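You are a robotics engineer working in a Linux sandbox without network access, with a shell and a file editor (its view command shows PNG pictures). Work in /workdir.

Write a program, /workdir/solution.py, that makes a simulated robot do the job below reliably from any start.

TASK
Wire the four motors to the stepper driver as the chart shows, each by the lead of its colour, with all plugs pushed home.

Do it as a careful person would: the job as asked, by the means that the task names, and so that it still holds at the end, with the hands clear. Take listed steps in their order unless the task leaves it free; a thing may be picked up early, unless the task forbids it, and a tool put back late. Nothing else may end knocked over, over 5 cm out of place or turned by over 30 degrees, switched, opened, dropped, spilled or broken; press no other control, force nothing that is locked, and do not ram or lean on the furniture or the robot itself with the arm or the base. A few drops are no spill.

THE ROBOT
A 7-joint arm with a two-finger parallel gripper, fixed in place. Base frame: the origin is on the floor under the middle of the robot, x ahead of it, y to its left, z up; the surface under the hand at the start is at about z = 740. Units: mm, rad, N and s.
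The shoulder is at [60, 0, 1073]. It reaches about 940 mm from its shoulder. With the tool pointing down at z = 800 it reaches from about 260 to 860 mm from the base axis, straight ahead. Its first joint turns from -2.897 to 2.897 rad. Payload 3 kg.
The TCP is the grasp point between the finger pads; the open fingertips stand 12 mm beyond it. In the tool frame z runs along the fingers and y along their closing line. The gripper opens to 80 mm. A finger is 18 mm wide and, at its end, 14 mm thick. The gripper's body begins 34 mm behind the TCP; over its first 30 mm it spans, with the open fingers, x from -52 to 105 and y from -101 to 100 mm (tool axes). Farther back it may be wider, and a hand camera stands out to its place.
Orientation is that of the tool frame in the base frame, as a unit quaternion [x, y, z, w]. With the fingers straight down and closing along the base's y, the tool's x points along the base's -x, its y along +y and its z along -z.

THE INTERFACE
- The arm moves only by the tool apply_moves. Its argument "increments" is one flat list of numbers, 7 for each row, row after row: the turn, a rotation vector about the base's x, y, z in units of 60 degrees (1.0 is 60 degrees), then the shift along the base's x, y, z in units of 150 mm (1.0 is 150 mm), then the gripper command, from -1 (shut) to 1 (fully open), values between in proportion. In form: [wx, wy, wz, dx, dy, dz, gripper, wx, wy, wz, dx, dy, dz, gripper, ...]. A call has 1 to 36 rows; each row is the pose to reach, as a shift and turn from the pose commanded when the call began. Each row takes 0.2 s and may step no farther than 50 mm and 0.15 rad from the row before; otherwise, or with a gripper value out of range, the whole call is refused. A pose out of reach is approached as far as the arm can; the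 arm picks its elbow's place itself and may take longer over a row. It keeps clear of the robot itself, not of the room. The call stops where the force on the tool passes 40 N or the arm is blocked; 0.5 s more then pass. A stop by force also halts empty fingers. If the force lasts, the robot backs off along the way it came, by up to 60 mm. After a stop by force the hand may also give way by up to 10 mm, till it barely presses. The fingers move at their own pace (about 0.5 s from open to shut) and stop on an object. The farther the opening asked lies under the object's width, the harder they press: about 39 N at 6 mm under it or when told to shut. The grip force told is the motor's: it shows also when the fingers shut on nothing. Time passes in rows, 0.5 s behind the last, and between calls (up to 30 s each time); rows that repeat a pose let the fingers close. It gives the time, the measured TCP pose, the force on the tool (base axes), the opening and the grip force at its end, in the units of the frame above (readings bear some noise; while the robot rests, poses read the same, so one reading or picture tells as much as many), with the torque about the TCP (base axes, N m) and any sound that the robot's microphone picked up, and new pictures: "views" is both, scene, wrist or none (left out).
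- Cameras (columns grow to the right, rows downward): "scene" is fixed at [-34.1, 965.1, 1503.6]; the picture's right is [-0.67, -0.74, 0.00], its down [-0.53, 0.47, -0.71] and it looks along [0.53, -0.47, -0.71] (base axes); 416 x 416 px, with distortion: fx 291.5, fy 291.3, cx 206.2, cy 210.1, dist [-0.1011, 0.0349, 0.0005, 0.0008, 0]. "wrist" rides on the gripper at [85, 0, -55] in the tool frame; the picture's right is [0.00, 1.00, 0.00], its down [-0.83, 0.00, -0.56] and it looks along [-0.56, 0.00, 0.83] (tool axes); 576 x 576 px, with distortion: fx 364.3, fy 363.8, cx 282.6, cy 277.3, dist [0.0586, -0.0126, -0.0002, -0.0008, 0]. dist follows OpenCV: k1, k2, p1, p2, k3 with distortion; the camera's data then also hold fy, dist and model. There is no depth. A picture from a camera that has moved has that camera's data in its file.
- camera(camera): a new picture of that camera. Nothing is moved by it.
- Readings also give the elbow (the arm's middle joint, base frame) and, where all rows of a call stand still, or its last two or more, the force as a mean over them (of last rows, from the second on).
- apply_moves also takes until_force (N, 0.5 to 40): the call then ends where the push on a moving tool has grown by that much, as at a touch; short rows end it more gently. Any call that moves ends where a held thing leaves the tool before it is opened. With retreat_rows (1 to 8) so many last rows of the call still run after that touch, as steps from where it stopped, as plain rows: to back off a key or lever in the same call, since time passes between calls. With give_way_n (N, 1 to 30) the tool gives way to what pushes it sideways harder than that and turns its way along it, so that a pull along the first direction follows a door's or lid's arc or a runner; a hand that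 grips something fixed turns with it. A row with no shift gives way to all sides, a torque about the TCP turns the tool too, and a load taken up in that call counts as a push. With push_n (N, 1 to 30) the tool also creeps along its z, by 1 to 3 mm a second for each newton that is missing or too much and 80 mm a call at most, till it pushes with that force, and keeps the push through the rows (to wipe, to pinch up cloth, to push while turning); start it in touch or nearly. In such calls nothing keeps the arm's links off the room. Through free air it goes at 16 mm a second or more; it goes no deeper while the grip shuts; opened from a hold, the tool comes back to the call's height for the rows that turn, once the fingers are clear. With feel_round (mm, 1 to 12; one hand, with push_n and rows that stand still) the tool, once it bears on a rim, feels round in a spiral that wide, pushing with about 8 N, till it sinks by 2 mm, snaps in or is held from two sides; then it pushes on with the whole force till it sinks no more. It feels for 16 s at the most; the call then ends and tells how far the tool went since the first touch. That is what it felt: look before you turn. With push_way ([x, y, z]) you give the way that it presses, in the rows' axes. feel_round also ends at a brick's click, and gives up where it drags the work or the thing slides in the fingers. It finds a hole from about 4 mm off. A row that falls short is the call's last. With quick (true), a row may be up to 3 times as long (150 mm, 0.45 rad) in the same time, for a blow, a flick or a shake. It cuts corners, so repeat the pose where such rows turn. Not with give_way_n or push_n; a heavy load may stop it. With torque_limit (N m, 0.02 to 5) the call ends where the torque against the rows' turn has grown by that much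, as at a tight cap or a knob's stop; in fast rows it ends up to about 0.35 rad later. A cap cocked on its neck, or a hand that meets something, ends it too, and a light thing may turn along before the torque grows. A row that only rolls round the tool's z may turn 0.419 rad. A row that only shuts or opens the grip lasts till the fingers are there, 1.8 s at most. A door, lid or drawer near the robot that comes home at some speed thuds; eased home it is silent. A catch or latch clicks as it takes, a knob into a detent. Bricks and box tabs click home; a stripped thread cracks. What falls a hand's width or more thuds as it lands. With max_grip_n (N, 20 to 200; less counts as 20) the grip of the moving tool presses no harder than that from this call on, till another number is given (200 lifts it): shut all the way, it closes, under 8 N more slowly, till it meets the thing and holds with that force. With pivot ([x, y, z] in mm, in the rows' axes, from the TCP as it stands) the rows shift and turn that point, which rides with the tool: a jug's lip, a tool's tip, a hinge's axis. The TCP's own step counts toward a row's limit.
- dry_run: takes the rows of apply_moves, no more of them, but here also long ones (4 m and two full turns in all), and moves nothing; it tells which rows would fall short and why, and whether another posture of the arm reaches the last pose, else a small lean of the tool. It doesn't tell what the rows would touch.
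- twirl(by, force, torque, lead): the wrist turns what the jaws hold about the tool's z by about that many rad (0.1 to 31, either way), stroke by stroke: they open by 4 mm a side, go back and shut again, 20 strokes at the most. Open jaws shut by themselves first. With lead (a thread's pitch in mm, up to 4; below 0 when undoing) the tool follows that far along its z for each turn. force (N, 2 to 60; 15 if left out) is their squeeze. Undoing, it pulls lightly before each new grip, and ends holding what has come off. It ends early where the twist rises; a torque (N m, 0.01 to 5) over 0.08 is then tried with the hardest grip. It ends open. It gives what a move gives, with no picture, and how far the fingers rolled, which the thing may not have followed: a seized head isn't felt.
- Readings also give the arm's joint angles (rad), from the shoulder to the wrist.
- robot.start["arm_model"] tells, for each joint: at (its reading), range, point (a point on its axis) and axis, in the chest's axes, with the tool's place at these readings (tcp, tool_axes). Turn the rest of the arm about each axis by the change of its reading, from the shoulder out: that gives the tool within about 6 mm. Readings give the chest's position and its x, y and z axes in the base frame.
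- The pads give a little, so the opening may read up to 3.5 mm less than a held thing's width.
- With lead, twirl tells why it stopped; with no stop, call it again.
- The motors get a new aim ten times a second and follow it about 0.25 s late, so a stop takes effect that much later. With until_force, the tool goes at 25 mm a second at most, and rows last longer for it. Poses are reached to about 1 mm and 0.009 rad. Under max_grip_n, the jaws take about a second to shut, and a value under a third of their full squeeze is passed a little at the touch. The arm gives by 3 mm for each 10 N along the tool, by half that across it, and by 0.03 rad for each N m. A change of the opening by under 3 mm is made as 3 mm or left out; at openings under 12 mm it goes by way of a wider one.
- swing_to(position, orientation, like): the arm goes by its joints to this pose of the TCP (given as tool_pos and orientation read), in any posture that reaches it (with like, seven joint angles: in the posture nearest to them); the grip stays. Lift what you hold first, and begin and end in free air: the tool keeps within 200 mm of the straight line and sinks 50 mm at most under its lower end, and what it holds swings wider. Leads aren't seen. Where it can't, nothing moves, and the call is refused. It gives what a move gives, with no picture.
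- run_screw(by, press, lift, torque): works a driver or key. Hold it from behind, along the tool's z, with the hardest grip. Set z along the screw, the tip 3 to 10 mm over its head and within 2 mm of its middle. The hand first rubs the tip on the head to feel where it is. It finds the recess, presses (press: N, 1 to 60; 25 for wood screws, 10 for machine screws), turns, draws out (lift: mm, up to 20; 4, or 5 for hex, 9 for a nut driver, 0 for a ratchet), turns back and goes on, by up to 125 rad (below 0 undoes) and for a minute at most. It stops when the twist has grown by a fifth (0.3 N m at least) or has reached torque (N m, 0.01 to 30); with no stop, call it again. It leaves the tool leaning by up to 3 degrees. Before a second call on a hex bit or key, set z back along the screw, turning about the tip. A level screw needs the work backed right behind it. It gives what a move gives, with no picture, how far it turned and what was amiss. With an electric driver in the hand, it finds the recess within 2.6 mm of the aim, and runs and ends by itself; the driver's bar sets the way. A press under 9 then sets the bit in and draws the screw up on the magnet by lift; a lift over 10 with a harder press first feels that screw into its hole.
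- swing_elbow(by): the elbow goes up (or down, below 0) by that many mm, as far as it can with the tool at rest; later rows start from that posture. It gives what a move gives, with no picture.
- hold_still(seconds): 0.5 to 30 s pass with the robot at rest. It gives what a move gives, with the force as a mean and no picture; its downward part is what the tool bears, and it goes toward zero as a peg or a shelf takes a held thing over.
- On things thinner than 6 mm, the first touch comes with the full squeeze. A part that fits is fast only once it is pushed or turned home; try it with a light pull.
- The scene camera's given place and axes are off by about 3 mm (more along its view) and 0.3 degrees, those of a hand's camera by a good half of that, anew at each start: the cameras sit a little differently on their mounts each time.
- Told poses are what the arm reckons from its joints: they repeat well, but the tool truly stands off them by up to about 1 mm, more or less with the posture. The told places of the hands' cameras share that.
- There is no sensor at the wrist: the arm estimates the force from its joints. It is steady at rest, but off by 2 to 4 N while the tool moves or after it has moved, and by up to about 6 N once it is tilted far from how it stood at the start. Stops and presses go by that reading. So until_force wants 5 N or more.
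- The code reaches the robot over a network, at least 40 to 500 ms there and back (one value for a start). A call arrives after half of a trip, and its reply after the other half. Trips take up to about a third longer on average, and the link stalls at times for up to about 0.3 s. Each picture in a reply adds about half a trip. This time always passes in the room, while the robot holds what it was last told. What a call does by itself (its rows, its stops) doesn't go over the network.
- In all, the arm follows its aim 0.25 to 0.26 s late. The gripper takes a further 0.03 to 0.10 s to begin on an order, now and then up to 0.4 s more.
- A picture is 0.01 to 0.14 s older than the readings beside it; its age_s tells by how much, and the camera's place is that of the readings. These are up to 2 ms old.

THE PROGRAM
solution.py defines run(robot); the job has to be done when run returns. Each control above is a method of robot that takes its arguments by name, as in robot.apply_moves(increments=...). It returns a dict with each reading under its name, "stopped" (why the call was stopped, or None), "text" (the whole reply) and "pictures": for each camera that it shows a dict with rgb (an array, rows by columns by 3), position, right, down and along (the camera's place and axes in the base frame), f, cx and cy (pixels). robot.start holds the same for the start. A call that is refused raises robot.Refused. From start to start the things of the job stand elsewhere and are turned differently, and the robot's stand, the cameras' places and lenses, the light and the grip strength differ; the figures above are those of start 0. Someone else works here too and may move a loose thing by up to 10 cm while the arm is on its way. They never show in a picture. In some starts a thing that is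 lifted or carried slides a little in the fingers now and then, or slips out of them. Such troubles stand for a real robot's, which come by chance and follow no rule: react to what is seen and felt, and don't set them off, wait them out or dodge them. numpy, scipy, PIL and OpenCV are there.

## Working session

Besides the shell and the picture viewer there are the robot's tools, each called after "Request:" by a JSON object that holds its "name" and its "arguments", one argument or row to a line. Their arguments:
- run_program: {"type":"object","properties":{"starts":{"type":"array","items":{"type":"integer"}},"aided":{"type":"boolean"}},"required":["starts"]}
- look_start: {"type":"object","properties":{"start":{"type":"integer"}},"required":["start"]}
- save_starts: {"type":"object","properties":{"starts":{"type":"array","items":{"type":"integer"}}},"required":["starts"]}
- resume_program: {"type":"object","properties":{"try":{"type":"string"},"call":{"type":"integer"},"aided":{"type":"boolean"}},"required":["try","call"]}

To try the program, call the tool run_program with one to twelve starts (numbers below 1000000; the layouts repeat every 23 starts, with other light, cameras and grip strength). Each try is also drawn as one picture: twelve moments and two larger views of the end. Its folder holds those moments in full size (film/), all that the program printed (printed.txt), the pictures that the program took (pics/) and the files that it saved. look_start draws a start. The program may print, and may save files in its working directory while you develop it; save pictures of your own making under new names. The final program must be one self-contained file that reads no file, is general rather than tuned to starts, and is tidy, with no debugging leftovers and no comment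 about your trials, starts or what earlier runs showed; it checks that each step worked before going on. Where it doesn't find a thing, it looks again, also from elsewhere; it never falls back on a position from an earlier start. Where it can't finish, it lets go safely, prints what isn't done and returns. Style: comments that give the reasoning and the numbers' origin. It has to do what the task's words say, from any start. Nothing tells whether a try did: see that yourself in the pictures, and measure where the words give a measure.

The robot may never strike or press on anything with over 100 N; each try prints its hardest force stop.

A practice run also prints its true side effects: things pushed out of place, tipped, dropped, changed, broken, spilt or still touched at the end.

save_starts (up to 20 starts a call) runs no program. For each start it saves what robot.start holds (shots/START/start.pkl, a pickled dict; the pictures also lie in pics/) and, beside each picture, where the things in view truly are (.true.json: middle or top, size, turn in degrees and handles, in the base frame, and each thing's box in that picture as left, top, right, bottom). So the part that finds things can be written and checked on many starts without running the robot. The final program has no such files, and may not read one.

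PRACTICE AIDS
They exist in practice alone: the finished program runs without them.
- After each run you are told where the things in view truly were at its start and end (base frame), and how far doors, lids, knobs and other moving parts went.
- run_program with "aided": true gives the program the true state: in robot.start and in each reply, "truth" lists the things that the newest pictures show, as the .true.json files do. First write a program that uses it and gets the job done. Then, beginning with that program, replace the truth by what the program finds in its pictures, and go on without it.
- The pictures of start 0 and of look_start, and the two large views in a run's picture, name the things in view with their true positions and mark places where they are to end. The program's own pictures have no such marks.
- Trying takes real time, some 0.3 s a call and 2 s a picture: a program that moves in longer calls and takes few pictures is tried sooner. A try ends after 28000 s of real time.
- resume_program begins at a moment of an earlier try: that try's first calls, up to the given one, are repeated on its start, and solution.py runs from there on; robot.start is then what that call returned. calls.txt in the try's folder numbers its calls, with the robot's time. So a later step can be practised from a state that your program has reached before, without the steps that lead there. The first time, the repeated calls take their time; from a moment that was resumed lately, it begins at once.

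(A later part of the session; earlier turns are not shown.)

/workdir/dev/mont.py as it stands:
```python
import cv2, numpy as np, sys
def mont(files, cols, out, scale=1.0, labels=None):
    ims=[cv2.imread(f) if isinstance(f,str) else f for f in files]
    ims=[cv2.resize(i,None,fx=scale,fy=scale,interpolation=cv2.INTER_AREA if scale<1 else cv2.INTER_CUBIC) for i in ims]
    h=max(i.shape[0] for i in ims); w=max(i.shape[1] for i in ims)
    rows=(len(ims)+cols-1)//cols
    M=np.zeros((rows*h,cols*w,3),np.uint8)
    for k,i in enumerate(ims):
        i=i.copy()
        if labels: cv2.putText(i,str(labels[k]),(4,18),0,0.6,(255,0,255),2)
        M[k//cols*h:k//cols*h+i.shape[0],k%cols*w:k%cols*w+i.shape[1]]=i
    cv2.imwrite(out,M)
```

```bash
cd /workdir; cat src/i_hand*
```

```text
class Hold:
    """A plug in the fingers: its pose in the tool frame, and where its edge shows in the hand camera."""

    def __init__(self, plug, arm, edge=0):
        self.colour, self.score, self.edge = plug.colour, plug.score, edge
        self.offset, self.axes = (plug.position - arm.position) @ arm.axes, arm.axes.T @ plug.axes

    def plug(self, arm):
        return Plug(self.colour, arm.position + arm.axes @ self.offset, arm.axes @ self.axes)

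    def slid_since(self, earlier):
        """The limits are what a socket's mouth forgives; 5 px of the edge are about 1.5 mm."""
        along, _, up = (self.offset - earlier.offset) @ earlier.axes
        return (abs(along) > 2.5 or abs(up) > 1.5 or self.score < earlier.score - 0.18
                or abs(self.edge - earlier.edge) >= 5)

    def tool_for(self, plug):
        """The tool pose that brings the held plug to this pose."""
        axes = plug.axes @ self.axes.T
        return plug.position - axes @ self.offset, axes


class Hand:
    """What the hand can do at the rig: look, take a lead, carry it, lay it down and plug it in."""

    def __init__(self, robot):
        self.robot, self.arm = robot, Arm(robot)
        self.camera = (robot.start["pictures"]["wrist"]["position"] - self.arm.position) @ self.arm.axes
        self.rig = self.mount = self.wood = self.chart = None

    # Moving and looking

    def rise(self):
        lack = BENCH_Z + TRAVEL_H - self.arm.position[2]
        if lack > 6:
            self.arm.move(self.arm.position + lack * UP, rest=0)

    def travel(self, position, axes, step=40.0, ease=False, **options):
        """A straight move, but a large turn of the hand goes the way that the last joint allows."""
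        arm = self.arm
        turns = [wrist_turn(p, np.arctan2(-a[0, 1], a[1, 1])) for p, a in ((arm.aim, arm.aim_axes), (position, axes))]
        if abs(turns[1] - turns[0]) > 130:
            middle = (arm.aim + position) / 2
            halfway = tool_axes(np.arctan2(middle[1], middle[0]) + np.radians(np.mean(turns)), GRIP_PITCH)
            if not arm.move(middle, halfway, step=step, ease=ease, rest=0):
                return False
        return arm.move(position, axes, step=step, ease=ease, **options)

    def picture(self):
        if "wrist" not in self.arm.reply.get("pictures", {}):
            self.arm.move(views="wrist")
        return self.arm.reply["pictures"]["wrist"]

    def view(self):
        return HandView(self.picture(), self.mount, self.wood, self.arm.width)

    def aim_camera(self, place, yaw, pitch):
        """Take a picture with the hand camera at this place. Wide open, the fingers hide least."""
        axes = tool_axes(yaw, pitch)
        self.rise()
        self.travel(place - axes @ self.camera, axes, opening=80, rest=2, views="wrist")
        return self.picture()

    def look(self, place, yaw, pitch):
        self.aim_camera(place, yaw, pitch)
        return self.view()

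    def look_around(self, plug):
        """Two close pictures of a plug, from behind it and 90 mm apart."""
        yaw = wrist_limited(plug.position, plug.yaw, -95, 95)
        middle = np.r_[plug.position[:2], BENCH_Z + 180] - 65 * heading(yaw)
        return [self.look(middle + side * heading(yaw + np.pi / 2), yaw, -8) for side in (-45, 45)]

    # Getting to know the rig

    def measure_rig(self, rig):
        """From a rough pose of the rig: read the chart, then measure the sockets. False if they aren't there."""
        over = View(self.aim_camera(rig.world([0, -190, 450]), rig.yaw, -20))
        rig = find_rig([over], rig)
        if rig is None:
            return False
        self.wood = wood_tint(over, rig)
        for place, pitch in (([0, -150, 380], 25), ([0, -110, 300], 40), ([40, -220, 330], 35)):
            self.chart = read_chart(View(self.aim_camera(rig.world(place), rig.yaw, pitch)), rig, self.wood)
            LOG("chart", self.chart)  #D
            if self.chart is not None:
                break
        else:
            return False                     # without the chart behind it, this isn't the rig: stay high
        stations = [(280, -150, 0.6, 14), (150, -190, 0, 20), (0, -200, 0, 24), (-150, -190, 0, 20), (-280, -150, -0.6, 14)]
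        views = [View(self.aim_camera(rig.world([u, v, 140]), rig.yaw + yaw, pitch)) for u, v, yaw, pitch in stations]
        self.rig, self.mount = calibrate(views, rig) or (None, None)
        return self.rig is not None

    def locate_rig(self):
        """Find the rig in the scene camera or, failing that, from high up on both sides of the start."""
        start = self.arm.position
        views = [View(self.robot.start["pictures"]["scene"])]
        for swings in ((), (0, -0.5, 0.5), (0.25, -0.25, -0.9)):
            if swings:
                bearings = np.arctan2(start[1], start[0]) + np.array(swings)
                views = [View(self.aim_camera(420 * heading(yaw) + (BENCH_Z + 520) * UP, yaw, -10)) for yaw in bearings]
                views.append(View(self.robot.camera(camera="scene")["pictures"]["scene"]))
            rig = find_rig(views)
            if rig is not None and self.measure_rig(rig):
                return True
        return False

    def seat(self, index, gap=0.0, mouth=None):
        """The pose of a plug that lacks gap mm from being home in this socket."""
        mouth = self.rig.world([SOCKET_U[index], 0, SOCKET_H]) if mouth is None else mouth
        return Plug(self.chart[index], mouth - self.rig.v * (BODY_FRONT + gap), turn(UP * self.rig.yaw))

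    def gap_at(self, index, view):
        """How far the plug in this socket stands out from home (mm); infinite if none is seen there."""
        fits = [fit_plug([view], self.seat(index, gap), [4, 1, 0.5, 1, 1.5, 1.5], (8, 5, 3, 2)) for gap in (0, 7)]
        best = max(fits, key=lambda fit: fit.score)
        gap = -self.rig.local(best.world([BODY_FRONT, 0, 0]))[1]
        self.score = best.score  #D
        return gap if best.score > 0.5 and gap < NOSE_TIP - BODY_FRONT else np.inf

    # Taking, carrying and putting down

    def close_on(self, grasp, plug):
        """Go down to a grasp and shut the fingers. False, with the fingers open, if it came out wrong."""
        arm = self.arm
        above = np.r_[grasp.position[:2], max(BENCH_Z + 62, grasp.position[2] + 30)]
        self.travel(np.r_[above[:2], BENCH_Z + TRAVEL_H - 10], grasp.axes, opening=grasp.opening, rest=0)
        if not arm.move(above, grasp.axes, rest=2, views="wrist") or np.linalg.norm(arm.position - above) > 3:
            return False
        check = fit_plug([self.view()], plug, [3, 3, 0.3, 1, 1, 3], (8, 5, 3, 2))
        LOG("  hover", (check.position - plug.position) @ plug.axes, check.score)  #D
        if not grasp.on_cable and (check.score < 0.6 * plug.score or np.linalg.norm(check.position - plug.position) > 4):
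            return False                     # it has been moved since it was measured
        arm.move(grasp.position, step=10, until_force=9)
        if arm.position[2] > grasp.position[2] + 3:
            LOG("  DESCENT stopped", arm.position - grasp.position, arm.stopped)  #D
            return False
        arm.move(opening=0, rest=3, views="wrist")
        LOG("  shut", arm.width, arm.reply["grip_force"], arm.position - grasp.position)  #D
        # The pads give, so the 15 mm body and the 4.4 mm cable read a little less.
        if (1 < arm.width < 5 if grasp.on_cable else 10.5 < arm.width < 16):
            return True
        arm.move(opening=grasp.opening, rest=2)
        return False

    def measure_hold(self, hold):
        """Measure the held plug in the newest picture. The jaws fix its sides, but it may slide and tip."""
        view, guess = self.view(), hold.plug(self.arm)
        fit = fit_plug([view], guess, [3, 1.5, 1.2, 0.7, 2.5, 0.7], (10, 6, 4, 3, 2))
        LOG("  hold", (fit.position - guess.position) @ guess.axes, fit.rise - guess.rise, fit.score, view.held_edge(hold.colour))  #D
        SHOW("hold", [view], fit)  #D
        return Hold(fit, self.arm, view.held_edge(hold.colour))

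    def first_hold(self, plug):
        """The jaws have centred and squared the plug; along and up it is where it lay."""
        arm = self.arm
        left = arm.axes[:, 1]
        ahead = unit(plug.axes[:, 0] - left * (plug.axes[:, 0] @ left) if abs(plug.rise) > 5 else np.cross(left, UP))
        position = plug.position - left * ((plug.position - arm.position) @ left)
        return self.measure_hold(Hold(Plug(plug.colour, position, np.stack([ahead, left, np.cross(ahead, left)], 1)), arm))

    def still_holding(self):
        if self.arm.stopped or self.arm.width <= 1: LOG("  LOST", self.arm.width, self.arm.stopped)  #D
        return not self.arm.stopped and self.arm.width > 1

    def lift_off(self):
        """Back away from the rig's front and up to the carrying height."""
        u, v, h = self.rig.local(self.arm.position)
        if v > -65 and not self.arm.move(self.rig.world([u, v - 5, max(h, 22)]), step=20, rest=0):
            return False
        self.arm.move(self.rig.world([u, min(v, -70), CARRY_H]), step=20, rest=0)
        return self.still_holding()

    def carry(self, position, axes):
        """Carry a plug just over the other leads, and stop above a place. False if it was lost or snagged."""
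        if self.lift_off():
            self.travel(np.r_[position[:2], BENCH_Z + CARRY_H], axes, step=25, rest=0)
        return self.still_holding()

    def hoist(self, far, near):
        """Lift a lead by its left plug till it hangs free, and lay it out as a U from the place far to near.

        The hanging plug comes to lie pointing against the hand's way, so the hand first moves away from the
        rig and then turns round. It sinks as fast as it moves on, so the cable neither piles up nor drags.
        """
        rig = self.rig
        if not self.lift_off():
            return False
        yaw = wrist_limited(rig.world([*far, 0]), rig.yaw + np.radians(170), high=200)
        landing = rig.world([*far, 0]) + 35 * heading(yaw)
        drawn = landing + 130 * heading(yaw)
        bend = rig.world([(far[0] + near[0]) / 2 - 20, rig.local(drawn)[1] - 30, 0])
        route = [(self.arm.position - 30 * rig.v, HANG_H + 60, rig.yaw), (landing, HANG_H + 60, yaw), (landing, HANG_H, yaw),
                 (drawn, HANG_H - 110, yaw), (bend, 180, (rig.yaw + yaw) / 2), (rig.world([*near, 0]), CARRY_H, rig.yaw)]
        for leg, (point, height, facing) in enumerate(route):
            self.travel(np.r_[point[:2], BENCH_Z + height], tool_axes(facing, GRIP_PITCH),
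                        step=38 if leg < 2 else 25, ease=leg < 2, rest=3 if leg == 1 else 0)
            if not self.still_holding():
                return False
        return True

    def let_go(self, opening=26):
        self.arm.move(opening=opening, rest=3)
        self.rise()

    def put_down(self, grasp, place, roll=0):
        """Lay the held plug at a place (u, v), pointing at the rig. With roll it is tipped over as it is let go."""
        arm = self.arm
        position = self.rig.world([place[0], place[1] - min(grasp.back, 60), 1.5 + tip_depth(grasp.pitch)])
        yaw = wrist_limited(position, self.rig.yaw + np.pi * grasp.reversed)
        if self.carry(position, tool_axes(yaw, grasp.pitch)):
            if roll:                         # the rolled palm needs the height
                arm.move(arm.position + 3 * UP, tool_axes(yaw, GRIP_PITCH, roll))
            elif arm.move(position + 20 * UP, step=20, rest=0):
                arm.move(position, step=10, until_force=7)
        self.let_go(40 if roll else min(grasp.opening, 26))

    def draw_out(self, grasp):
        """A plug that could only be reached by its cable is hemmed in: draw it back along the bench first."""
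        self.arm.move(self.arm.position + 5 * UP, rest=0)
        u, v, h = self.rig.local(self.arm.position + 45 * heading(grasp.yaw) * (1 if grasp.reversed else -1))
        self.arm.move(self.rig.world([u, np.clip(v, -260, -70), h]), step=12, rest=0)

    # Plugging

    def line_up(self, hold, index, wary):
        """Bring the held plug before a socket and measure both in one picture: (hold, mouth), or None.

        If wary, a plug that has slid in the fingers isn't tried: it is better laid down and taken anew.
        """
        position, axes = hold.tool_for(self.seat(index, 56))
        if not self.carry(position, axes):
            return None
        self.arm.move(*hold.tool_for(self.seat(index, 48)), step=15, rest=2, views="wrist")
        if not self.still_holding() or self.arm.width < 10:
            return None
        now = self.measure_hold(hold)
        if wary and now.slid_since(hold):
            LOG("  SLID")  #D
            return None
        mouth = sight_socket(self.view(), self.rig, index, 4, SOCKET_NAMES[index].startswith("driver"))
        LOG("  mouth", None if mouth is None else self.rig.local(mouth) - [SOCKET_U[index], 0, SOCKET_H])  #D
        return (now, mouth) if self.arm.move(*now.tool_for(self.seat(index, 17, mouth)), step=12) else None

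    def press(self, index, hold, mouth=None):
        """Push the held plug straight in. Returns how many mm it lacks; 0 once it has snapped home."""
        arm = self.arm

        def advance(depth, **options):
            arm.move(*hold.tool_for(self.seat(index, depth, mouth)), pressing=True, **options)
            LOG("  advance", depth, -self.rig.local(hold.plug(arm).world([BODY_FRONT, 0, 0]))[1], arm.force @ self.rig.axes, arm.heard, arm.stopped)  #D
            return -self.rig.local(hold.plug(arm).world([BODY_FRONT, 0, 0]))[1]

        gap = advance(7.5, step=2.5, until_force=12)         # gently, till the nose is well inside
        if gap < 10.5:
            for depth in (-5, -9):           # the arm gives under the push, so it aims beyond the seat
                gap = advance(depth, step=2, rest=2, until_force=30)
                if "snap" in arm.heard:
                    gap = 0.0
                if gap == 0 or arm.stopped:
                    break
        arm.move(arm.position, arm.axes)     # take the push off
        return gap
```

```bash
cd /workdir; cat src/g_bench* src/h_grasp*
```

```text
def under_loop(sockets, places):
    """Whether places (u, v) lie in or within a finger's reach (35 mm) of the loop that a wired lead will form."""
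    left, right = SOCKET_U[sockets]
    half = (right - left) / 2
    depth = 22 + np.sqrt(max((CABLE_LENGTH / 2) ** 2 - half ** 2, 0))
    return (np.abs(places[..., 0] - left - half) / (half + 35)) ** 2.5 + (np.abs(places[..., 1]) / (depth + 30)) ** 2.5 < 1


def widen(mask, radius):
    return cv2.distanceTransform((~mask).astype(np.uint8), cv2.DIST_L2, 3) <= radius


def pieces(mask):
    """The connected parts of a mask as numbers from 1 on, without specks of under 40 square mm."""
    _, labels, stats, _ = cv2.connectedComponentsWithStats(mask.astype(np.uint8))
    return np.where(stats[labels, cv2.CC_STAT_AREA] >= 40, labels, 0)


class Bench:
    """Where the leads lie, from pictures taken from above."""

    def __init__(self, views, plans, rig):
        self.views = views
        self.plugs = [distinct([plug for shares in plans for plug in spot_plugs(shares, rig, colour)], 18)
                      for colour in range(4)]
        self.crossings = set()               # (upper, lower) colours
        masks = np.zeros((4, len(PLAN_U), len(PLAN_V)), bool)
        for shares in plans:
            parts = [pieces((shares[..., colour] > 0.35) & (PLAN_V < 0)) for colour in range(4)]
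            masks |= np.array(parts) > 0
            self.crossings |= self.find_crossings(parts)
        self.distances = [cv2.distanceTransform((~mask).astype(np.uint8), cv2.DIST_L2, 3) for mask in masks]

    @staticmethod
    def find_crossings(parts):
        """A lead lies on another where it fills a break in it. At a flat angle the break is up to 50 mm long."""
        found = set()
        for lower, labels in enumerate(parts):
            own = labels > 0
            count, near = len(np.unique(labels[own])), widen(own, 25)
            for upper in range(4):
                if upper != lower and count > 1:
                    joined = pieces(own | widen(parts[upper] > 0, 3) & near)
                    if len(np.unique(joined[own])) < count:
                        found.add((upper, lower))
        return found

    def covered(self, colour):
        return any(lower == colour for _, lower in self.crossings)

    def distance(self, colour, places):
        """From places (u, v) to the nearest part of a lead."""
        return sample(self.distances[colour], (places - [PLAN_U[0], PLAN_V[0]])[..., ::-1])

    def crowding(self, colour, places):
        """By how many mm other leads reach into the room that the fingers need round a plug at these places."""
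        return sum(np.maximum(38 - self.distance(other, places), 0) for other in range(4) if other != colour)


def shown_at(views, points):
    """For each point and colour: whether all pictures that see the point show it there, and whether any does."""
    least, most = np.ones(points.shape[:-1] + (4,)), np.zeros(points.shape[:-1] + (4,))
    for view in views:
        pixels = view.project(points)
        shares, visible = sample(view.shares, pixels), view.sees(pixels)[..., None]
        least, most = np.where(visible, np.minimum(least, shares), least), np.maximum(most, shares * visible)
    return np.minimum(least, most) > 0.4, most > 0.4


def trace_cable(views, plug, length):
    """Follow the cable from the plug's cone in steps of 5 mm: (point, heading toward the plug) for each."""
    point, yaw, trail = plug.world([-22, 0, 0]), plug.yaw, []
    bends = np.radians(np.arange(-24, 25, 3))
    for _ in range(int(length / 5)):
        point = point - UP * min(max(0.6, 0.12 * (point[2] - BENCH_Z)), point[2] - BENCH_Z - 2.2)    # it sinks to the bench
        ways = np.array([-heading(yaw + bend) for bend in bends])
        probes = point + ways[:, None] * np.array([4, 7, 10, 13, 16])[:, None]
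        support, seen = np.zeros(len(bends)), 0
        for view in views:
            pixels = view.project(probes)
            if view.sees(pixels).all():
                shares = sample(view.shares, pixels)
                support += np.maximum(shares[..., plug.colour], 0.4 * shares.max(-1)).mean(1)
                seen += 1
        if not seen or support.max() < 0.3 * seen:
            break
        yaw += np.average(bends, weights=np.maximum(support - 0.8 * support.max(), 0))
        point = point - 5 * heading(yaw)
        trail.append((point, yaw))
    return trail


# The rig as boxes (middle u, half width, front v, top h): driver, its fins, and each motor's socket block,
# body and shaft. All reach back to v = 70.
RIG_BOXES = np.array([(0, 110, 0, 62), (0, 110, 13, 70)]
                     + [(u,) + box for u in MOTOR_U for box in ((22, 0, 46), (24, 22, 67), (10, 35, 86))])


def hits_rig(rig, position, axes, opening):
    """Whether the hand comes within 2.5 mm of the rig: fingers, their slanting links and the palm."""
    half = opening / 2
    side = np.concatenate([grid([-9, 9], [half, half + 7, half + 14], [12, 0, -10]),
                           grid([-11, 11], [half + 14, half + 28], [-22]),
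                           grid([-18, 18], np.arange(0, 101, 10), [-36]), grid([-36], [0, 20, 40], [-44])])
    u, v, h = rig.local(position + np.concatenate([side, side * [1, -1, 1]]) @ axes.T).T[..., None]
    middle, width, front, top = RIG_BOXES.T
    return np.any((np.abs(u - middle) < width + 2.5) & (v > front - 2.5) & (v < 72) & (h < top + 2.5))


def wrist_turn(position, yaw):
    """The hand's heading from the arm's plane, in degrees; the last joint allows -115 to 210."""
    return np.degrees(wrap(yaw - np.arctan2(position[1], position[0]) - 0.83) + 0.83)


def wrist_limited(position, yaw, low=-105, high=195):
    """The heading nearest to yaw that keeps the last joint off its stops."""
    now = wrist_turn(position, yaw)
    return yaw + np.radians(np.clip(now, low, high) - now)


def tip_depth(pitch):
    """How far below the TCP the fingertips' lowest edge stands (12 mm long, 18 mm wide)."""
    return 12 * np.cos(np.radians(pitch)) + 9 * abs(np.sin(np.radians(pitch)))


class Grasp:
    """A way to take a lead at a point, back mm behind its plug's middle, where it runs along yaw.

    The hand may be twisted off that line (the jaws then square the plug) or rolled, to keep the palm off
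    the rig. Only a nearly straight grasp of the body is true enough to be carried on into a socket.
    """

    def __init__(self, point, back, yaw, twist, pitch, roll, tip_h, opening, cost):
        self.back, self.pitch, self.opening, self.tip_h, self.cost = back, pitch, opening, tip_h, cost
        self.yaw, self.reversed, self.on_cable = yaw + twist, abs(twist) > 2, back > 22
        self.true = abs(twist) < 0.25 and not roll and 0 < back < 10
        self.axes = tool_axes(self.yaw, pitch, roll)
        lean = np.sin(np.radians(roll))
        self.position = (np.r_[point[:2], BENCH_Z + tip_h + tip_depth(pitch) + (opening / 2 + 14) * abs(lean)]
                         - 10 * lean * heading(self.yaw + np.pi / 2))

    def hindrance(self, views, plug, others):
        """What other leads add to the cost.

        A cable that is shut in with the plug would be carried off and torn from its socket. Under a finger it
        only gives way, and fingertips that stay 6 mm over the bench pass over it. Another plug stops the finger.
        """
        reach = self.opening / 2 + 15
        cells = grid(np.arange(-10, 11, 2.5), np.linspace(-reach, reach, 25), [2.5, 9, 15, 21, 28, 36])
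        points = self.position * [1, 1, 0] + cells @ [heading(self.yaw), heading(self.yaw + np.pi / 2), UP] + BENCH_Z * UP
        surely, maybe = (np.delete(shown, plug.colour, -1).any(-1) for shown in shown_at(views, points))
        between, lying = np.abs(cells[:, 1]) < self.opening / 2, cells[:, 2] < 5
        cost = (surely * (cells[:, 2] > self.tip_h - 2) * np.where(between, 0.5, np.where(lying, 0.3, 0.04))).sum()
        if self.on_cable:                    # here a second cable can hide under the first, and the jaws can't feel it
            cost += 3 * (maybe & (cells[:, 2] < 16)).sum()
        for other in others:
            inner = (points[lying & ~between] - other.position) @ other.axes
            if other.position[2] + 7 > BENCH_Z + self.tip_h:
                cost += min(1.5 * np.sum((np.abs(inner[:, 0] - 3) < 21) & (np.abs(inner[:, 1]) < 7)), 15)
        return cost


def list_grasps(views, plug, others, rig):
    """All grasps of a plug that the wrist allows and that keep clear of the rig, cheapest first."""
    grasps = []
    under = max(rig.local(plug.position)[2] - 7, 0)
    pitch = np.clip(GRIP_PITCH + plug.rise, 0, 28) if abs(plug.rise) > 5 else GRIP_PITCH
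    for tip_h, depth_cost in ((under + 2, 0), (max(under + 2, 6), 1)):
        for twist, opening, twist_cost in [(0, 30, 0), (0, 22, 0.5)] + [
                (sense * twist, opening, cost) for sense in (-1, 1) for twist, opening, cost in
                ((0.2, 26, 2), (0.4, 30, 5), (0.6, 33, 7))]:
            for back, back_cost in ((GRIP_BACK - 7 * abs(twist), 0), (GRIP_BACK + 3.5, 1.5)):
                for roll in (0, -12, 12) if not depth_cost else (0,):
                    grasps.append(Grasp(plug.world([-back, 0, 0]), back, plug.yaw, twist, pitch, roll, tip_h, opening,
                                        depth_cost + twist_cost + back_cost + abs(roll) / 2))
        grasps.append(Grasp(plug.world([3, 0, 0]), -3, plug.yaw, 0, 0, 0, tip_h, 22, 6 + depth_cost))
        grasps.append(Grasp(plug.position, 0, plug.yaw, np.pi, 0, 0, tip_h, 26, 7 + depth_cost))
    for k, (point, yaw) in enumerate(trace_cable(views, plug, 160)):
        for twist in (0, 0.4, -0.4, 0.8, -0.8, np.pi):
            grasps.append(Grasp(point, 27 + 5 * k, yaw, twist, 0, 0, 0.8, 22 + 12 * abs(np.sin(twist)),
                                12 + 0.2 * k + 3 * min(abs(twist), 1)))
    grasps = [grasp for grasp in grasps if -105 < wrist_turn(grasp.position, grasp.yaw) < 195
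              and not hits_rig(rig, grasp.position, grasp.axes, grasp.opening)]
    for grasp in grasps:
        grasp.cost += grasp.hindrance(views, plug, others)
    return sorted(grasps, key=lambda grasp: grasp.cost)
```

```bash
cd /workdir; cat src/d_rig* src/e_sock*
```

```text
def search_rig(views, centre, half, step, yaws):
    """Best place and heading of the rig on a grid, by its look from afar.

    The driver (220 x 68 x 62) is dark and cold, the motors are grey, and bright warm wood lies on all four
    sides. The worst of the four sides counts, so that a dark stripe or a box at an edge doesn't pass.
    """
    offsets = np.arange(-half - 450, half + 450, step)
    count = len(offsets)
    floor = grid(centre[0] + offsets, centre[1] + offsets, [BENCH_Z])
    warmth, light = {}, {}
    for h in (0, 8, 32, 54):
        total, seen = np.zeros((len(floor), 2), np.float32), np.zeros(len(floor), np.float32)
        for view in views:
            log = np.log(cv2.GaussianBlur(view.rgb, (0, 0), 1.0) + 12)
            cues = np.stack([3 * np.clip(log[..., 0] - log[..., 2], -0.1, 0.5), log[..., 1]], -1)
            pixels = view.project(floor + h * UP)
            visible = view.inside(pixels)
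            total += sample(cues, pixels) * visible[:, None]
            seen += visible
        warmth[h], light[h] = np.where(seen > 0, total.T / np.maximum(seen, 1), np.nan)
    driver = grid(np.linspace(-102, 102, 13), [8, 60])
    motors = grid(np.r_[MOTOR_U - 12, MOTOR_U + 12], [14, 55])
    sides = [grid(np.arange(-300, 301, 40), [-45]), grid(np.arange(-300, 301, 40), [150]),
             grid([-345], [-20, 0, 20]), grid([345], [-20, 0, 20])]
    reach = np.linalg.norm(floor[:, :2], axis=1)
    allowed = (np.abs(floor[:, :2] - centre[:2]).max(1) <= half) & (reach > 400) & (reach < 1000)
    best = -np.inf, None
    for yaw in yaws:
        frame = Rig([0, 0, 0], yaw)
        cells = np.flatnonzero(allowed & (floor @ frame.v > 0.75 * reach))     # the sockets face the robot
        if not len(cells):
            continue

        def mean(layer, points):
            shifts = np.round(points @ frame.axes[:2, :2].T / step).astype(int) @ [count, 1]
            values = layer[cells[:, None] + shifts]
            known = np.isfinite(values).sum(1)
            return np.where(known > 0.6 * len(points), np.nansum(values, 1) / np.maximum(known, 1), np.nan)

        wood = np.array([mean(warmth[0], side) + mean(light[0], side) for side in sides])
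        dark = np.mean([mean(warmth[h], driver) + mean(light[h], driver) for h in (8, 32, 54)], 0)
        grey = np.mean([mean(warmth[h], motors) for h in (8, 32)], 0) - mean(warmth[0], sides[0])
        score = np.nan_to_num(0.5 * (wood.min(0) + wood.mean(0)) - dark - 0.5 * grey, nan=-np.inf)
        k = np.argmax(score)
        if score[k] > best[0]:
            best = score[k], Rig(floor[cells[k]], yaw)
    return best[1]


def find_rig(views, near=None):
    """Search all that is within reach (or the surroundings of an earlier find), then refine. None if unseen."""
    near = near or search_rig(views, np.zeros(2), 1000, 10, np.radians(np.arange(-180, 180, 4)))
    return near and search_rig(views, near.origin, 80, 5, near.yaw + np.radians(np.arange(-8, 9, 1.0)))

# Stroke ends (u, h) of the printed letters, from the letter's middle. They are 10 mm high and stand
# 20 mm above the driver's sockets and 20 mm below the motors'.
LETTERS = {"X": [(-3.6, -5, 3.6, 5), (-3.6, 5, 3.6, -5)],
           "Y": [(-3.6, 5, 0, -0.6), (3.6, 5, 0, -0.6), (0, -0.6, 0, -5)],
           "Z": [(-3.3, 4.2, 3.0, 4.2), (2.7, 3.8, -2.8, -3.8), (-3.2, -4.2, 3.3, -4.2)],
           "E": [(-3.05, -4.2, -3.05, 4.2), (-3, 4.2, 3.1, 4.2), (-3, 0, 2.8, 0), (-3, -4.2, 3.4, -4.2)]}
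FACE_STEP = 0.4                      # mm per pixel of the straightened front


def socket_template(index, letter=True):
    """How a socket looks on the straightened front: (us, hs, grey), with us, hs counted from its middle."""
    kind, name = SOCKET_NAMES[index].split()
    side = 1 if kind == "driver" else -1
    us = np.arange(-25, 26) * FACE_STEP
    hs = side * np.arange(-18, 68 if letter else 19) * FACE_STEP
    u, h = np.meshgrid(us, hs)

    def inked(distance):
        return np.clip(0.5 - distance / FACE_STEP, 0, 1)

    hole = inked(np.maximum(np.abs(u) - 6.45, np.abs(h) - 4.45))
    rim = inked(np.maximum(np.abs(u) - 7.2, np.abs(h) - 5.2)) - hole
    point = np.stack([u, h - 20 * side], -1)
    distance = np.full(u.shape, np.inf)
    for stroke in LETTERS[name]:
        a, b = np.array(stroke[:2], float), np.array(stroke[2:], float)
        along = np.clip((point - a) @ (b - a) / ((b - a) @ (b - a)), 0, 1)
        distance = np.minimum(distance, np.linalg.norm(point - a - along[..., None] * (b - a), axis=-1))
    text = inked(np.maximum(distance - 0.9, np.abs(point[..., 1]) - 5))
    grey = 0.15 * hole + 0.7 * rim + text if kind == "driver" else -0.8 * hole - 0.1 * rim - text
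    return us, hs, cv2.GaussianBlur(grey.astype(np.float32), (0, 0), 1.0)


def socket_map(view, rig, index, reach, letter=True):
    """Match of one socket at each shift (du, dh) up to reach mm on the front plane: (dus, dhs, scores)."""
    us, hs, template = socket_template(index, letter)
    pad = int(reach / FACE_STEP)
    du, dh = us[1] - us[0], hs[1] - hs[0]
    u, h = np.meshgrid(us[0] + du * np.arange(-pad, len(us) + pad), hs[0] + dh * np.arange(-pad, len(hs) + pad))
    pixels = view.project(rig.world(np.stack([SOCKET_U[index] + u, 0 * u, SOCKET_H + h], -1)))
    patch = cv2.GaussianBlur(sample(view.rgb, pixels).mean(-1), (0, 0), 0.8)
    scores = cv2.matchTemplate(patch, template, cv2.TM_CCOEFF_NORMED)
    outside = cv2.matchTemplate((~view.inside(pixels)).astype(np.float32), np.ones_like(template), cv2.TM_CCORR)
    shifts = np.arange(-pad, pad + 1)
    return du * shifts, dh * shifts, np.where(outside < 0.5, scores, 0).astype(np.float32)


def sight_socket(view, rig, index, reach, letter=True):
    """The point of the front plane at which a socket's middle is seen, or None."""
    dus, dhs, scores = socket_map(view, rig, index, reach, letter)
    row, column = np.unravel_index(np.argmax(scores), scores.shape)
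    if scores[row, column] < 0.68 or min(row, column) == 0 or max(row, column) == len(dus) - 1:
        return None

    def peak(values, k, line):
        a, b, c = line[k - 1:k + 2]
        return values[k] + (values[1] - values[0]) * 0.5 * (a - c) / min(a - 2 * b + c, -1e-6)

    return rig.world([SOCKET_U[index] + peak(dus, column, scores[row]), 0,
                      SOCKET_H + peak(dhs, row, scores[:, column])])


def vote_rig(views, rig):
    """Shift and turn the coarse rig till most sockets are seen where it puts them."""
    trials = grid(np.arange(-45, 46, 1.5), np.arange(-36, 37, 2.0), np.radians(np.arange(-5, 5.1, 0.4)))
    votes = np.zeros(len(trials))
    for view in views:
        eye = rig.local(view.position)
        for index, u in enumerate(SOCKET_U):
            if not view.inside(view.project(rig.world([u, 0, SOCKET_H])), -30):
                continue
            dus, dhs, scores = socket_map(view, rig, index, 70)
            true = np.c_[trials[:, 0] + u * np.cos(trials[:, 2]), trials[:, 1] + u * np.sin(trials[:, 2]),
                         np.full(len(trials), SOCKET_H)]
            seen = eye + (true - eye) * (eye[1] / (eye[1] - true[:, 1]))[:, None]
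            cells = np.c_[(seen[:, 0] - u - dus[0]) / (dus[1] - dus[0]),
                          (seen[:, 2] - SOCKET_H - dhs[0]) / (dhs[1] - dhs[0])]
            votes += sample(cv2.dilate(np.maximum(scores, 0) ** 3, np.ones((7, 7))), cells)
    du, dv, dyaw = trials[np.argmax(votes)]
    return Rig(rig.world([du, dv, 0]), rig.yaw + dyaw)


def calibrate(views, rig):
    """Fit the rig's pose and the hand camera's mounting error to the sockets seen from several sides.

    Returns (rig, mount), or None where too few sockets agree.
    """
    rig, mount = vote_rig(views, rig), np.zeros(6)
    for reach in (7, 4):
        sights = []
        for view in views:
            for index in range(8):
                point = sight_socket(view, rig, index, reach)
                if point is not None:
                    sights.append((view, index, view.project(point)))
        if len(sights) < 8 or len({index for _, index, _ in sights}) < 6:
            return None

        def misses(x):
            trial = Rig(x[:3], x[3])
            for view in views:
                view.remount(x[4:])
            seen = [view.project(trial.world([SOCKET_U[index], 0, SOCKET_H])) - pixel for view, index, pixel in sights]
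            # Spreads: 0.7 px for a sight; the mount is told to be off by about 2 mm and 0.2 degrees.
            return np.r_[np.ravel(seen) / 0.7, (x[2] - BENCH_Z) / 0.6, x[4:7] / 1.5, x[7:] / 0.003]

        fit = least_squares(misses, np.r_[rig.origin, rig.yaw, mount], loss="soft_l1",
                            x_scale=np.r_[1, 1, 1, 0.003, 1, 1, 1, 0.003, 0.003, 0.003])
        errors = 0.7 * np.abs(misses(fit.x)[:2 * len(sights)])
        rig, mount = Rig(fit.x[:3], fit.x[3]), fit.x[4:]
    LOG("cal", len(sights), sorted({i for _, i, _ in sights}), np.median(errors), mount[:3], np.degrees(mount[3:]), rig.origin, np.degrees(rig.yaw))  #D
    return (rig, mount) if np.median(errors) < 1.5 else None
```

```bash
cd /workdir; cat src/f_plug*; cat dev/brief.py dev/maps.py
```

```text
# Each lead's colour against the wood, as a direction (degrees) in the plane of log(R/G), log(B/G), with the
# distances at which it begins to count and counts fully. Ratios to the wood cancel exposure and colour cast.
HUES = [(2, 0.25, 0.6), (209, 0.22, 0.55), (130, 0.42, 0.75), (275, 0.32, 0.68)]


def wood_tint(view, rig):
    pixels = view.project(rig.world(grid(np.arange(-300, 300, 10), np.arange(-260, -40, 10), [0])))
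    return np.median(np.log(sample(view.rgb, pixels[view.inside(pixels)]) + 8), 0)


def chroma(rgb, wood):
    log = np.log(cv2.GaussianBlur(rgb, (0, 0), 0.6) + 8) - wood
    return (log[..., 0] - log[..., 1]) + 1j * (log[..., 2] - log[..., 1])


def colour_shares(tint, gain=1.0):
    """For each pixel, how surely (0 to 1) it has each of the four colours."""
    shares = []
    for angle, low, high in HUES:
        off = np.abs(np.angle(tint * np.exp(-1j * np.radians(angle)), deg=True))
        shares.append(np.clip((gain * np.abs(tint) - low) / (high - low), 0, 1) * np.clip((40 - off) / 14, 0, 1))
    return np.stack(shares, -1).astype(np.float32)


class HandView(View):
    """A picture of the hand camera, with the leads' colours marked and the fingers left out."""

    def __init__(self, picture, mount, wood, opening):
        super().__init__(picture, mount)
        self.shares = colour_shares(chroma(self.rgb, wood))
        self.gap = opening / 2 / 103             # the pads' ends are about 103 mm deep in the view

    def sees(self, pixels):
        slope = (pixels - self.centre) / self.focal
        return self.inside(pixels) & ((slope[..., 1] < 0.26) | (np.abs(slope[..., 0]) < self.gap - 0.015))

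    def held_edge(self, colour):
        """The picture row from which on a held plug fills the gap between the pads."""
        x, y = self.centre.astype(int)
        widths = (self.shares[y - 27:y + 190, x - 45:x + 46, colour] > 0.35).sum(1)
        return np.argmax(widths >= 0.78 * np.percentile(widths, 80))


def read_chart(view, rig, wood):
    """The colour of the wire at each of the eight sockets, from left to right, or None.

    The chart draws motors and driver in their true order, with a U-shaped wire below each pair of sockets.
    So a picture row through the wires' upper ends crosses eight thin strokes, two of each colour.
    """
    tint = chroma(view.rgb, wood)
    paper = [np.roll(tint, shift, 1) for shift in (-7, 7)]
    plain = (np.abs(paper[0] - paper[1]) < 0.2) & (np.abs(paper[0] - (-0.08 + 0.15j)) < 0.3)
    strokes = colour_shares(tint - 0.5 * (paper[0] + paper[1]) + (-0.08 + 0.15j), 1.3) * plain[..., None]
    votes = {}
    for row in range(view.size[1]):
        middle = view.on_plane([[view.centre[0], row]], rig.world([0, 200, 0]), rig.v)
        if not 80 < rig.local(middle)[0, 2] < 450:       # it stands about 200 mm behind the sockets
            continue
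        found = []
        for colour in range(4):
            edges = np.flatnonzero(np.diff(np.r_[0, strokes[row, :, colour] > 0.5, 0]))
            found += [((a + b) / 2, colour) for a, b in edges.reshape(-1, 2)]
        order = tuple(colour for _, colour in sorted(found, reverse=True))    # the camera is upside down
        if sorted(order) == [0, 0, 1, 1, 2, 2, 3, 3]:
            votes[order] = votes.get(order, 0) + 1
    for order in sorted(votes, key=votes.get, reverse=True):
        pairs = [[SOCKET_NAMES[k].split()[0] for k in range(8) if order[k] == colour] for colour in range(4)]
        if votes[order] >= 4 and all(sorted(pair) == ["driver", "motor"] for pair in pairs):
            return order
    return None


def ring(x, radius):
    angles = np.linspace(0, 2 * np.pi, 16, endpoint=False)
    return np.c_[np.full(16, x), radius * np.cos(angles), radius * np.sin(angles)]


# A plug in its own frame (x toward the nose, y across its wide side): a bevelled body of 24 x 15 x 14 mm,
# a metal nose of 13 x 12 x 8 mm before it, a cone of 10 mm behind it, and then the cable, 4.4 mm thick.
SIGNS = grid([-1, 1], [-1, 1], [-1, 1])
BODY = np.concatenate([SIGNS * ([12, 7.5, 7] - 1.4 * (1 - np.eye(3)[k])) for k in range(3)])
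NOSE = SIGNS * [6.5, 6, 4] + [18.5, 0, 0]
CONE = np.concatenate([ring(-12, 5.6), ring(-22, 3.5)])
CABLE = np.concatenate([ring(-21, 3), ring(-34, 4)])
BODY_FRONT, NOSE_TIP = 12.0, 25.0


class Plug:
    """A plug's colour and pose: the middle of its body, and its axes as columns."""

    def __init__(self, colour, position, axes, score=0.0):
        self.colour, self.position, self.axes, self.score = colour, np.array(position, float), axes, score

    @property
    def yaw(self):
        return np.arctan2(self.axes[1, 0], self.axes[0, 0])

    @property
    def rise(self):
        return np.degrees(np.arcsin(self.axes[2, 0]))

    @property
    def roll(self):
        return np.degrees(np.arctan2(self.axes[2, 1], self.axes[2, 2]))

    def world(self, points):
        return self.position + np.asarray(points, float) @ self.axes.T

    def moved(self, change):
        """Shifted and turned by six numbers in its own axes."""
        return Plug(self.colour, self.world(change[:3]), self.axes @ turn(change[3:]), self.score)


PLAN_U, PLAN_V = np.arange(-480, 640, 1.0), np.arange(-380, 50, 1.0)     # the bench before the rig, in mm cells


def plan(view, rig):
    """The colours in a picture, laid out on the bench at the height of a lying plug's middle."""
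    pixels = view.project(rig.world(grid(PLAN_U, PLAN_V, [7]))).reshape(len(PLAN_U), len(PLAN_V), 2)
    return sample(view.shares, pixels) * view.sees(pixels)[..., None]


def spot_plugs(shares, rig, colour):
    """Rough poses of all that looks like a plug of this colour in a plan, best first.

    A plug is a blob much wider than a cable, with the cone at one end and nothing coloured beside it.
    """
    own = shares[..., colour].copy()
    covered = np.maximum(own, 0.6 * shares.max(-1))          # another lead may lie across it
    blob = cv2.blur(covered, (11, 11)) * (cv2.blur(own, (15, 15)) > 0.4)
    blob[:, PLAN_V > 25] = 0
    body = grid(np.arange(-10, 11, 2.5), np.arange(-6, 7, 2))
    tail = np.concatenate([grid(np.arange(-20, -13, 2), [-2, 0, 2]), grid(np.arange(-32, -22, 2), [0])])
    flanks = np.concatenate([grid(np.arange(-10, 11, 4), [-13, 13]), grid(np.arange(-32, -21, 3), [-8, 8])])
    nose = grid([17, 20, 23], [-4, -2, 0, 2, 4])
    yaws = np.radians(np.arange(0, 360, 6))
    spins = np.stack([np.c_[np.cos(yaws), np.sin(yaws)], np.c_[-np.sin(yaws), np.cos(yaws)]], 1)
    found = []
    for _ in range(10):
        cell = np.array(np.unravel_index(np.argmax(blob), blob.shape))
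        if blob[tuple(cell)] < 0.72:
            break
        cells = cell + grid(np.arange(-10, 11, 2), np.arange(-10, 11, 2))

        def mean(layer, points):
            return sample(layer, (cells[:, None, None] + points @ spins)[..., ::-1]).mean(-1)

        score = 0.6 * mean(covered, body) + 0.4 * mean(covered, tail) - 0.5 * mean(own, flanks) - 0.4 * mean(own, nose)
        k, j = np.unravel_index(np.argmax(score), score.shape)
        for centre in (cell, cells[k]):
            cv2.circle(blob, (int(centre[1]), int(centre[0])), 11, 0, -1)
        position = rig.world([PLAN_U[0] + cells[k, 0], PLAN_V[0] + cells[k, 1], 7])
        found.append(Plug(colour, position, turn(UP * (rig.yaw - np.pi / 2 + yaws[j])), score[k, j]))
    return distinct([plug for plug in found if plug.score > 0.55], 15)


def distinct(plugs, apart):
    """The best plugs, without the doubles that lie nearer than apart."""
    kept = []
    for plug in sorted(plugs, key=lambda plug: -plug.score):
        if all(np.linalg.norm(plug.position - other.position) > apart for other in kept):
            kept.append(plug)
    return kept


def outline(view, plug):
    """Points (in the plug's frame) on the outline of its coloured parts, with their outward picture normals."""
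    parts = [BODY, CONE, CABLE]
    if (view.position - plug.position) @ plug.axes[:, 0] > BODY_FRONT:
        parts.append(NOSE)                                   # seen from the front, it hides some of the body
    flat = [view.project(plug.world(part)).astype(np.float32) for part in parts]
    hulls = [cv2.convexHull(pixels, returnPoints=False).ravel() for pixels in flat]
    points, normals = [], []
    for k in (0, 1):
        for a, b in zip(hulls[k], np.roll(hulls[k], -1)):
            edge = flat[k][b] - flat[k][a]
            length = np.linalg.norm(edge)
            count = int(min(length / 2.5 + 0.5, 40))
            for share in (np.arange(count) + 0.5) / max(count, 1):
                pixel = tuple(map(float, flat[k][a] + share * edge))
                if all(cv2.pointPolygonTest(flat[j][hulls[j]], pixel, True) < -1.5 for j in range(len(parts)) if j != k):
                    points.append(parts[k][a] + share * (parts[k][b] - parts[k][a]))
                    normals.append([edge[1] / length, -edge[0] / length])
    return np.reshape(points, (-1, 3)), np.reshape(normals, (-1, 2))


def find_edges(view, colour, pixels, normals, reach):
    """How far out along each normal the colour ends (px; nan where it doesn't within reach)."""
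    steps = np.arange(-reach - 3, reach + 3.1, 0.5)
    line = pixels[:, None] + steps[:, None] * normals[:, None]
    share, rgb = sample(view.shares, line)[..., colour], sample(view.rgb, line)
    drop = sum(np.roll(share, k, 1) - np.roll(share, -k, 1) for k in (2, 3, 4, 5)) / 4
    k = 6 + np.argmax((drop * (1 - 0.35 * np.abs(steps) / reach))[:, 6:-6], 1)
    rows = np.arange(len(pixels))
    # The colour share is not linear in the blur, so the exact place is taken halfway in the plain values.
    window = rgb[rows[:, None], k[:, None] + np.arange(-5, 6)]
    contrast = window[:, 0] - window[:, -1]
    inner = np.einsum("ijk,ik->ij", window - window[:, -1:], contrast) / ((contrast ** 2).sum(1)[:, None] + 1)
    place = steps[k] + 0.5 * (np.clip(inner, 0, 1).sum(1) - 5.5)
    return np.where((drop[rows, k] > 0.35) & view.inside(line[rows, k]), place, np.nan)


def fit_plug(views, guess, spreads, reaches=(12, 8, 5, 3, 2)):
    """Fit a plug's outline to the pictures. spreads (3 mm, 3 degrees) tell how far it may be off the guess.

    The result's score is the share of the outline that lies on an edge, in the worst of the views.
    """
    spreads = np.r_[spreads[:3], np.radians(spreads[3:])]
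    change = np.zeros(6)
    for reach in reaches:
        plug, edges = guess.moved(change), []
        for view in views:
            points, normals = outline(view, plug)
            if len(points) < 10:
                return Plug(guess.colour, guess.position, guess.axes)
            pixels = view.project(plug.world(points))
            out = find_edges(view, plug.colour, pixels, normals, reach)
            edges.append((view, points, normals, pixels + out[:, None] * normals))

        def misses(x):
            trial = guess.moved(x)
            return [((view.project(trial.world(points)) - target) * normals).sum(1)
                    for view, points, normals, target in edges]

        scale = max(0.5, reach / 5)
        for _ in range(3):                                   # Gauss-Newton steps that discount stray edges
            miss = np.concatenate(misses(change))
            known = np.isfinite(miss)
            slope = np.stack([np.concatenate(misses(change + 1e-3 * spreads * row)) - miss for row in np.eye(6)], 1)
            slope, miss = slope[known] / 1e-3, miss[known]
            weight = 1 / (1 + (miss / scale) ** 2) / (2 * scale) ** 2
            change -= spreads * np.linalg.solve(slope.T * weight @ slope + np.eye(6),
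                                                slope.T * weight @ miss + change / spreads)
    plug = guess.moved(change)
    plug.score = min(np.mean(np.abs(miss) < 1.2) for miss in misses(change))
    return plug



def measure_plug(views, rough, rig):
    """A loose plug's pose from two close pictures, or None if they don't show it near the rough pose."""
    spreads = [8, 8, 6, 12, 10, 15]
    fits = [fit_plug(views, rough, spreads)]
    if fits[0].score < 0.7:
        # It may lean on another lead or hang in the air: start again from where the two sight lines meet.
        guesses = [rough]
        seen = [[plug for plug in spot_plugs(plan(view, rig), rig, rough.colour)
                 if np.linalg.norm(plug.position - rough.position) < 45] for view in views]
        if all(seen):
            rays = [unit(plugs[0].position - view.position) for plugs, view in zip(seen, views)]
            across = [np.eye(3) - np.outer(ray, ray) for ray in rays]
            point = np.linalg.solve(sum(across), sum(matrix @ view.position for matrix, view in zip(across, views)))
            guesses += [Plug(rough.colour, point, plugs[0].axes) for plugs in seen]
        fits += [fit_plug(views, guess.moved([0, 0, 2, roll, tilt, 0]), spreads) for guess in guesses
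                 for roll, tilt in ((0, 0), (0.5, 0), (-0.5, 0), (0, 0.4), (0, -0.4))]
    best = max(fits, key=lambda fit: fit.score)
    LOG("  measured", rig.local(best.position), np.degrees(wrap(best.yaw - rig.yaw)), "rise", best.rise, "roll", best.roll, "score", best.score, len(fits))  #D
    SHOW("inspect", views, best)  #D
    return best if best.score > 0.45 else None
import sys,re
run=sys.argv[1]
for s in sys.argv[2].split(','):
    out=[]
    for l in open(f'runs/{run}_start{s}/log.txt'):
        w=l.split()
        if float(w[0])>float(sys.argv[3] if len(sys.argv)>3 else 1500): break
        if w[1]=='PARK': out.append('%.0f:P%s%s'%(float(w[0]),w[2][0],w[3]))
        elif w[1]=='LIFT': out.append('%.0f:LIFT%s'%(float(w[0]),w[2][0]))
        elif w[1]=='CONNECT': out.append('%.0f:%s%s>%s%s'%(float(w[0]),w[2][0],w[3],w[4],'H' if 'hoist' in l else ''))
        elif w[1] in('SLID','ASIDE','LOST','DESCENT'): out.append(w[1])
        elif w[1]=='RESEAT': out.append('%.0f:RESEAT%s'%(float(w[0]),w[2]))
        elif w[1]=='grasp' and (w[2]=='None' or float(w[2][1:])>4): out.append('(%s)'%w[2].strip('['))
        elif w[1]=='measured' and float(w[-2])<0.6: out.append('m'+w[-2])
        elif w[1]=='seated' and not -1.3<float(w[3])<1.3: out.append('seat!'+w[3])
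        elif w[1]=='advance' and 'force' in l and 'snap' not in l: out.append('jam'+w[3])
        elif w[1]=='close' and not -1.3<float(w[4])<1.3: out.append('c%s=%s'%(w[3],w[4]))
    print(s,' '.join(out))
import sys,glob; sys.path.insert(0,'dev')
from mont import mont
import cv2
run=sys.argv[1]; starts=sys.argv[2].split(','); cols=int(sys.argv[3]) if len(sys.argv)>3 else 5; sel=sys.argv[4] if len(sys.argv)>4 else ':'
fs=[];lab=[]
for s in starts:
    r=eval('sorted(glob.glob(f"runs/{run}_start{s}/map*.png"))[%s]'%sel)+[cv2.resize(cv2.imread(f)[10:],(368,152)) for f in glob.glob(f'runs/{run}_start{s}/top*.png')]
    if sel=='0:0' : pass
    fs+=r; lab+=[s]+['']*(len(r)-1)
mont(fs,cols,'dev/a.png',1.0,lab)
```

```bash
cd /workdir; ls runs | tail -20; cat runs/013*/printed.txt; python dev/brief.py 012 2,4,15 | cut -c1-260 | head -120
```

```text
010_start5
010_start6
010_start9
011_start15
011_start17
011_start18
011_start2
012_start1
012_start10
012_start11
012_start12
012_start15
012_start18
012_start2
012_start20
012_start21
012_start3
012_start4
012_start8
013_start11
start [-123. -193.  119.] [ 2.86 -1.6  -1.58  2.28 -1.45  1.59  1.52] [ 386.   -8. 1064.] 110.3 None
mid [  -0. -110.  250.] [ 2.86 -1.2  -1.51  1.84 -0.92  1.79  0.8 ] [ 364.   -3. 1193.] 112.2 None
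t: 116.2 tool_pos: [385.6, 412.4, 990.5] orientation: [-0.376, 0.907, -0.073, -0.175] force: [-0.9, 0.5, 0.2] moment: [-0.09, -0.13, -0.04] grip_width: 79.6 grip_force: 0.1 joint angles: [0.84, 0.241,
swung [   0. -110.  250.] [0.84 0.24 0.05 1.92 0.03 1.36 0.1 ] [ 160.  118. 1360.] 116.2 None
left [-300. -110.  250.] [1.14 0.56 0.25 1.47 0.08 1.45 0.56] [ 140.  222. 1299.] 118.8 None
2 31:Pg1 62:Pg0 94:Py1 126:r0>0 LOST 154:r0>0 192:Pg1 221:Pg0 (5.04) 251:r0>3 290:g0>1 328:g0>2 367:b0>4 405:b0>6 443:y0>5H 501:y0>7 seat!-1.32 c7=-2.35 c6=-2.15 c5=-1.60 c4=-1.70 c1=inf c0=inf 559:Pg0 598:g0>1 c2=inf 646:g0>2 (8.00) 668:g0>2 (10.0) LOST LOST 
4 32:Py0 68:Py1 (12.0) 96:Py1 (12.2) 131:r0>0 173:r0>3 214:g0>1 254:g0>2 294:b0>4 334:b0>6 jam9.72 376:y0>5H c0=1.30 442:y0>7 c0=inf 503:r0>0
15 32:Py0 66:Py1 101:r0>0 143:r0>3 seat!1.61 185:g0>1 226:g0>2 (6.00) ASIDE 259:LIFTb (6.00) LOST 290:LIFTb (5.00) 345:g0>2 388:b0>4 430:b0>6 471:y0>5H seat!-2.30 c0=inf c1=-2.54 c1=inf 563:Pg0 m0.00 589:Pg0 m0.00 615:Pg0 m0.00 640:Pg0 m0.00 667:Pg0 m0.00 694:
```

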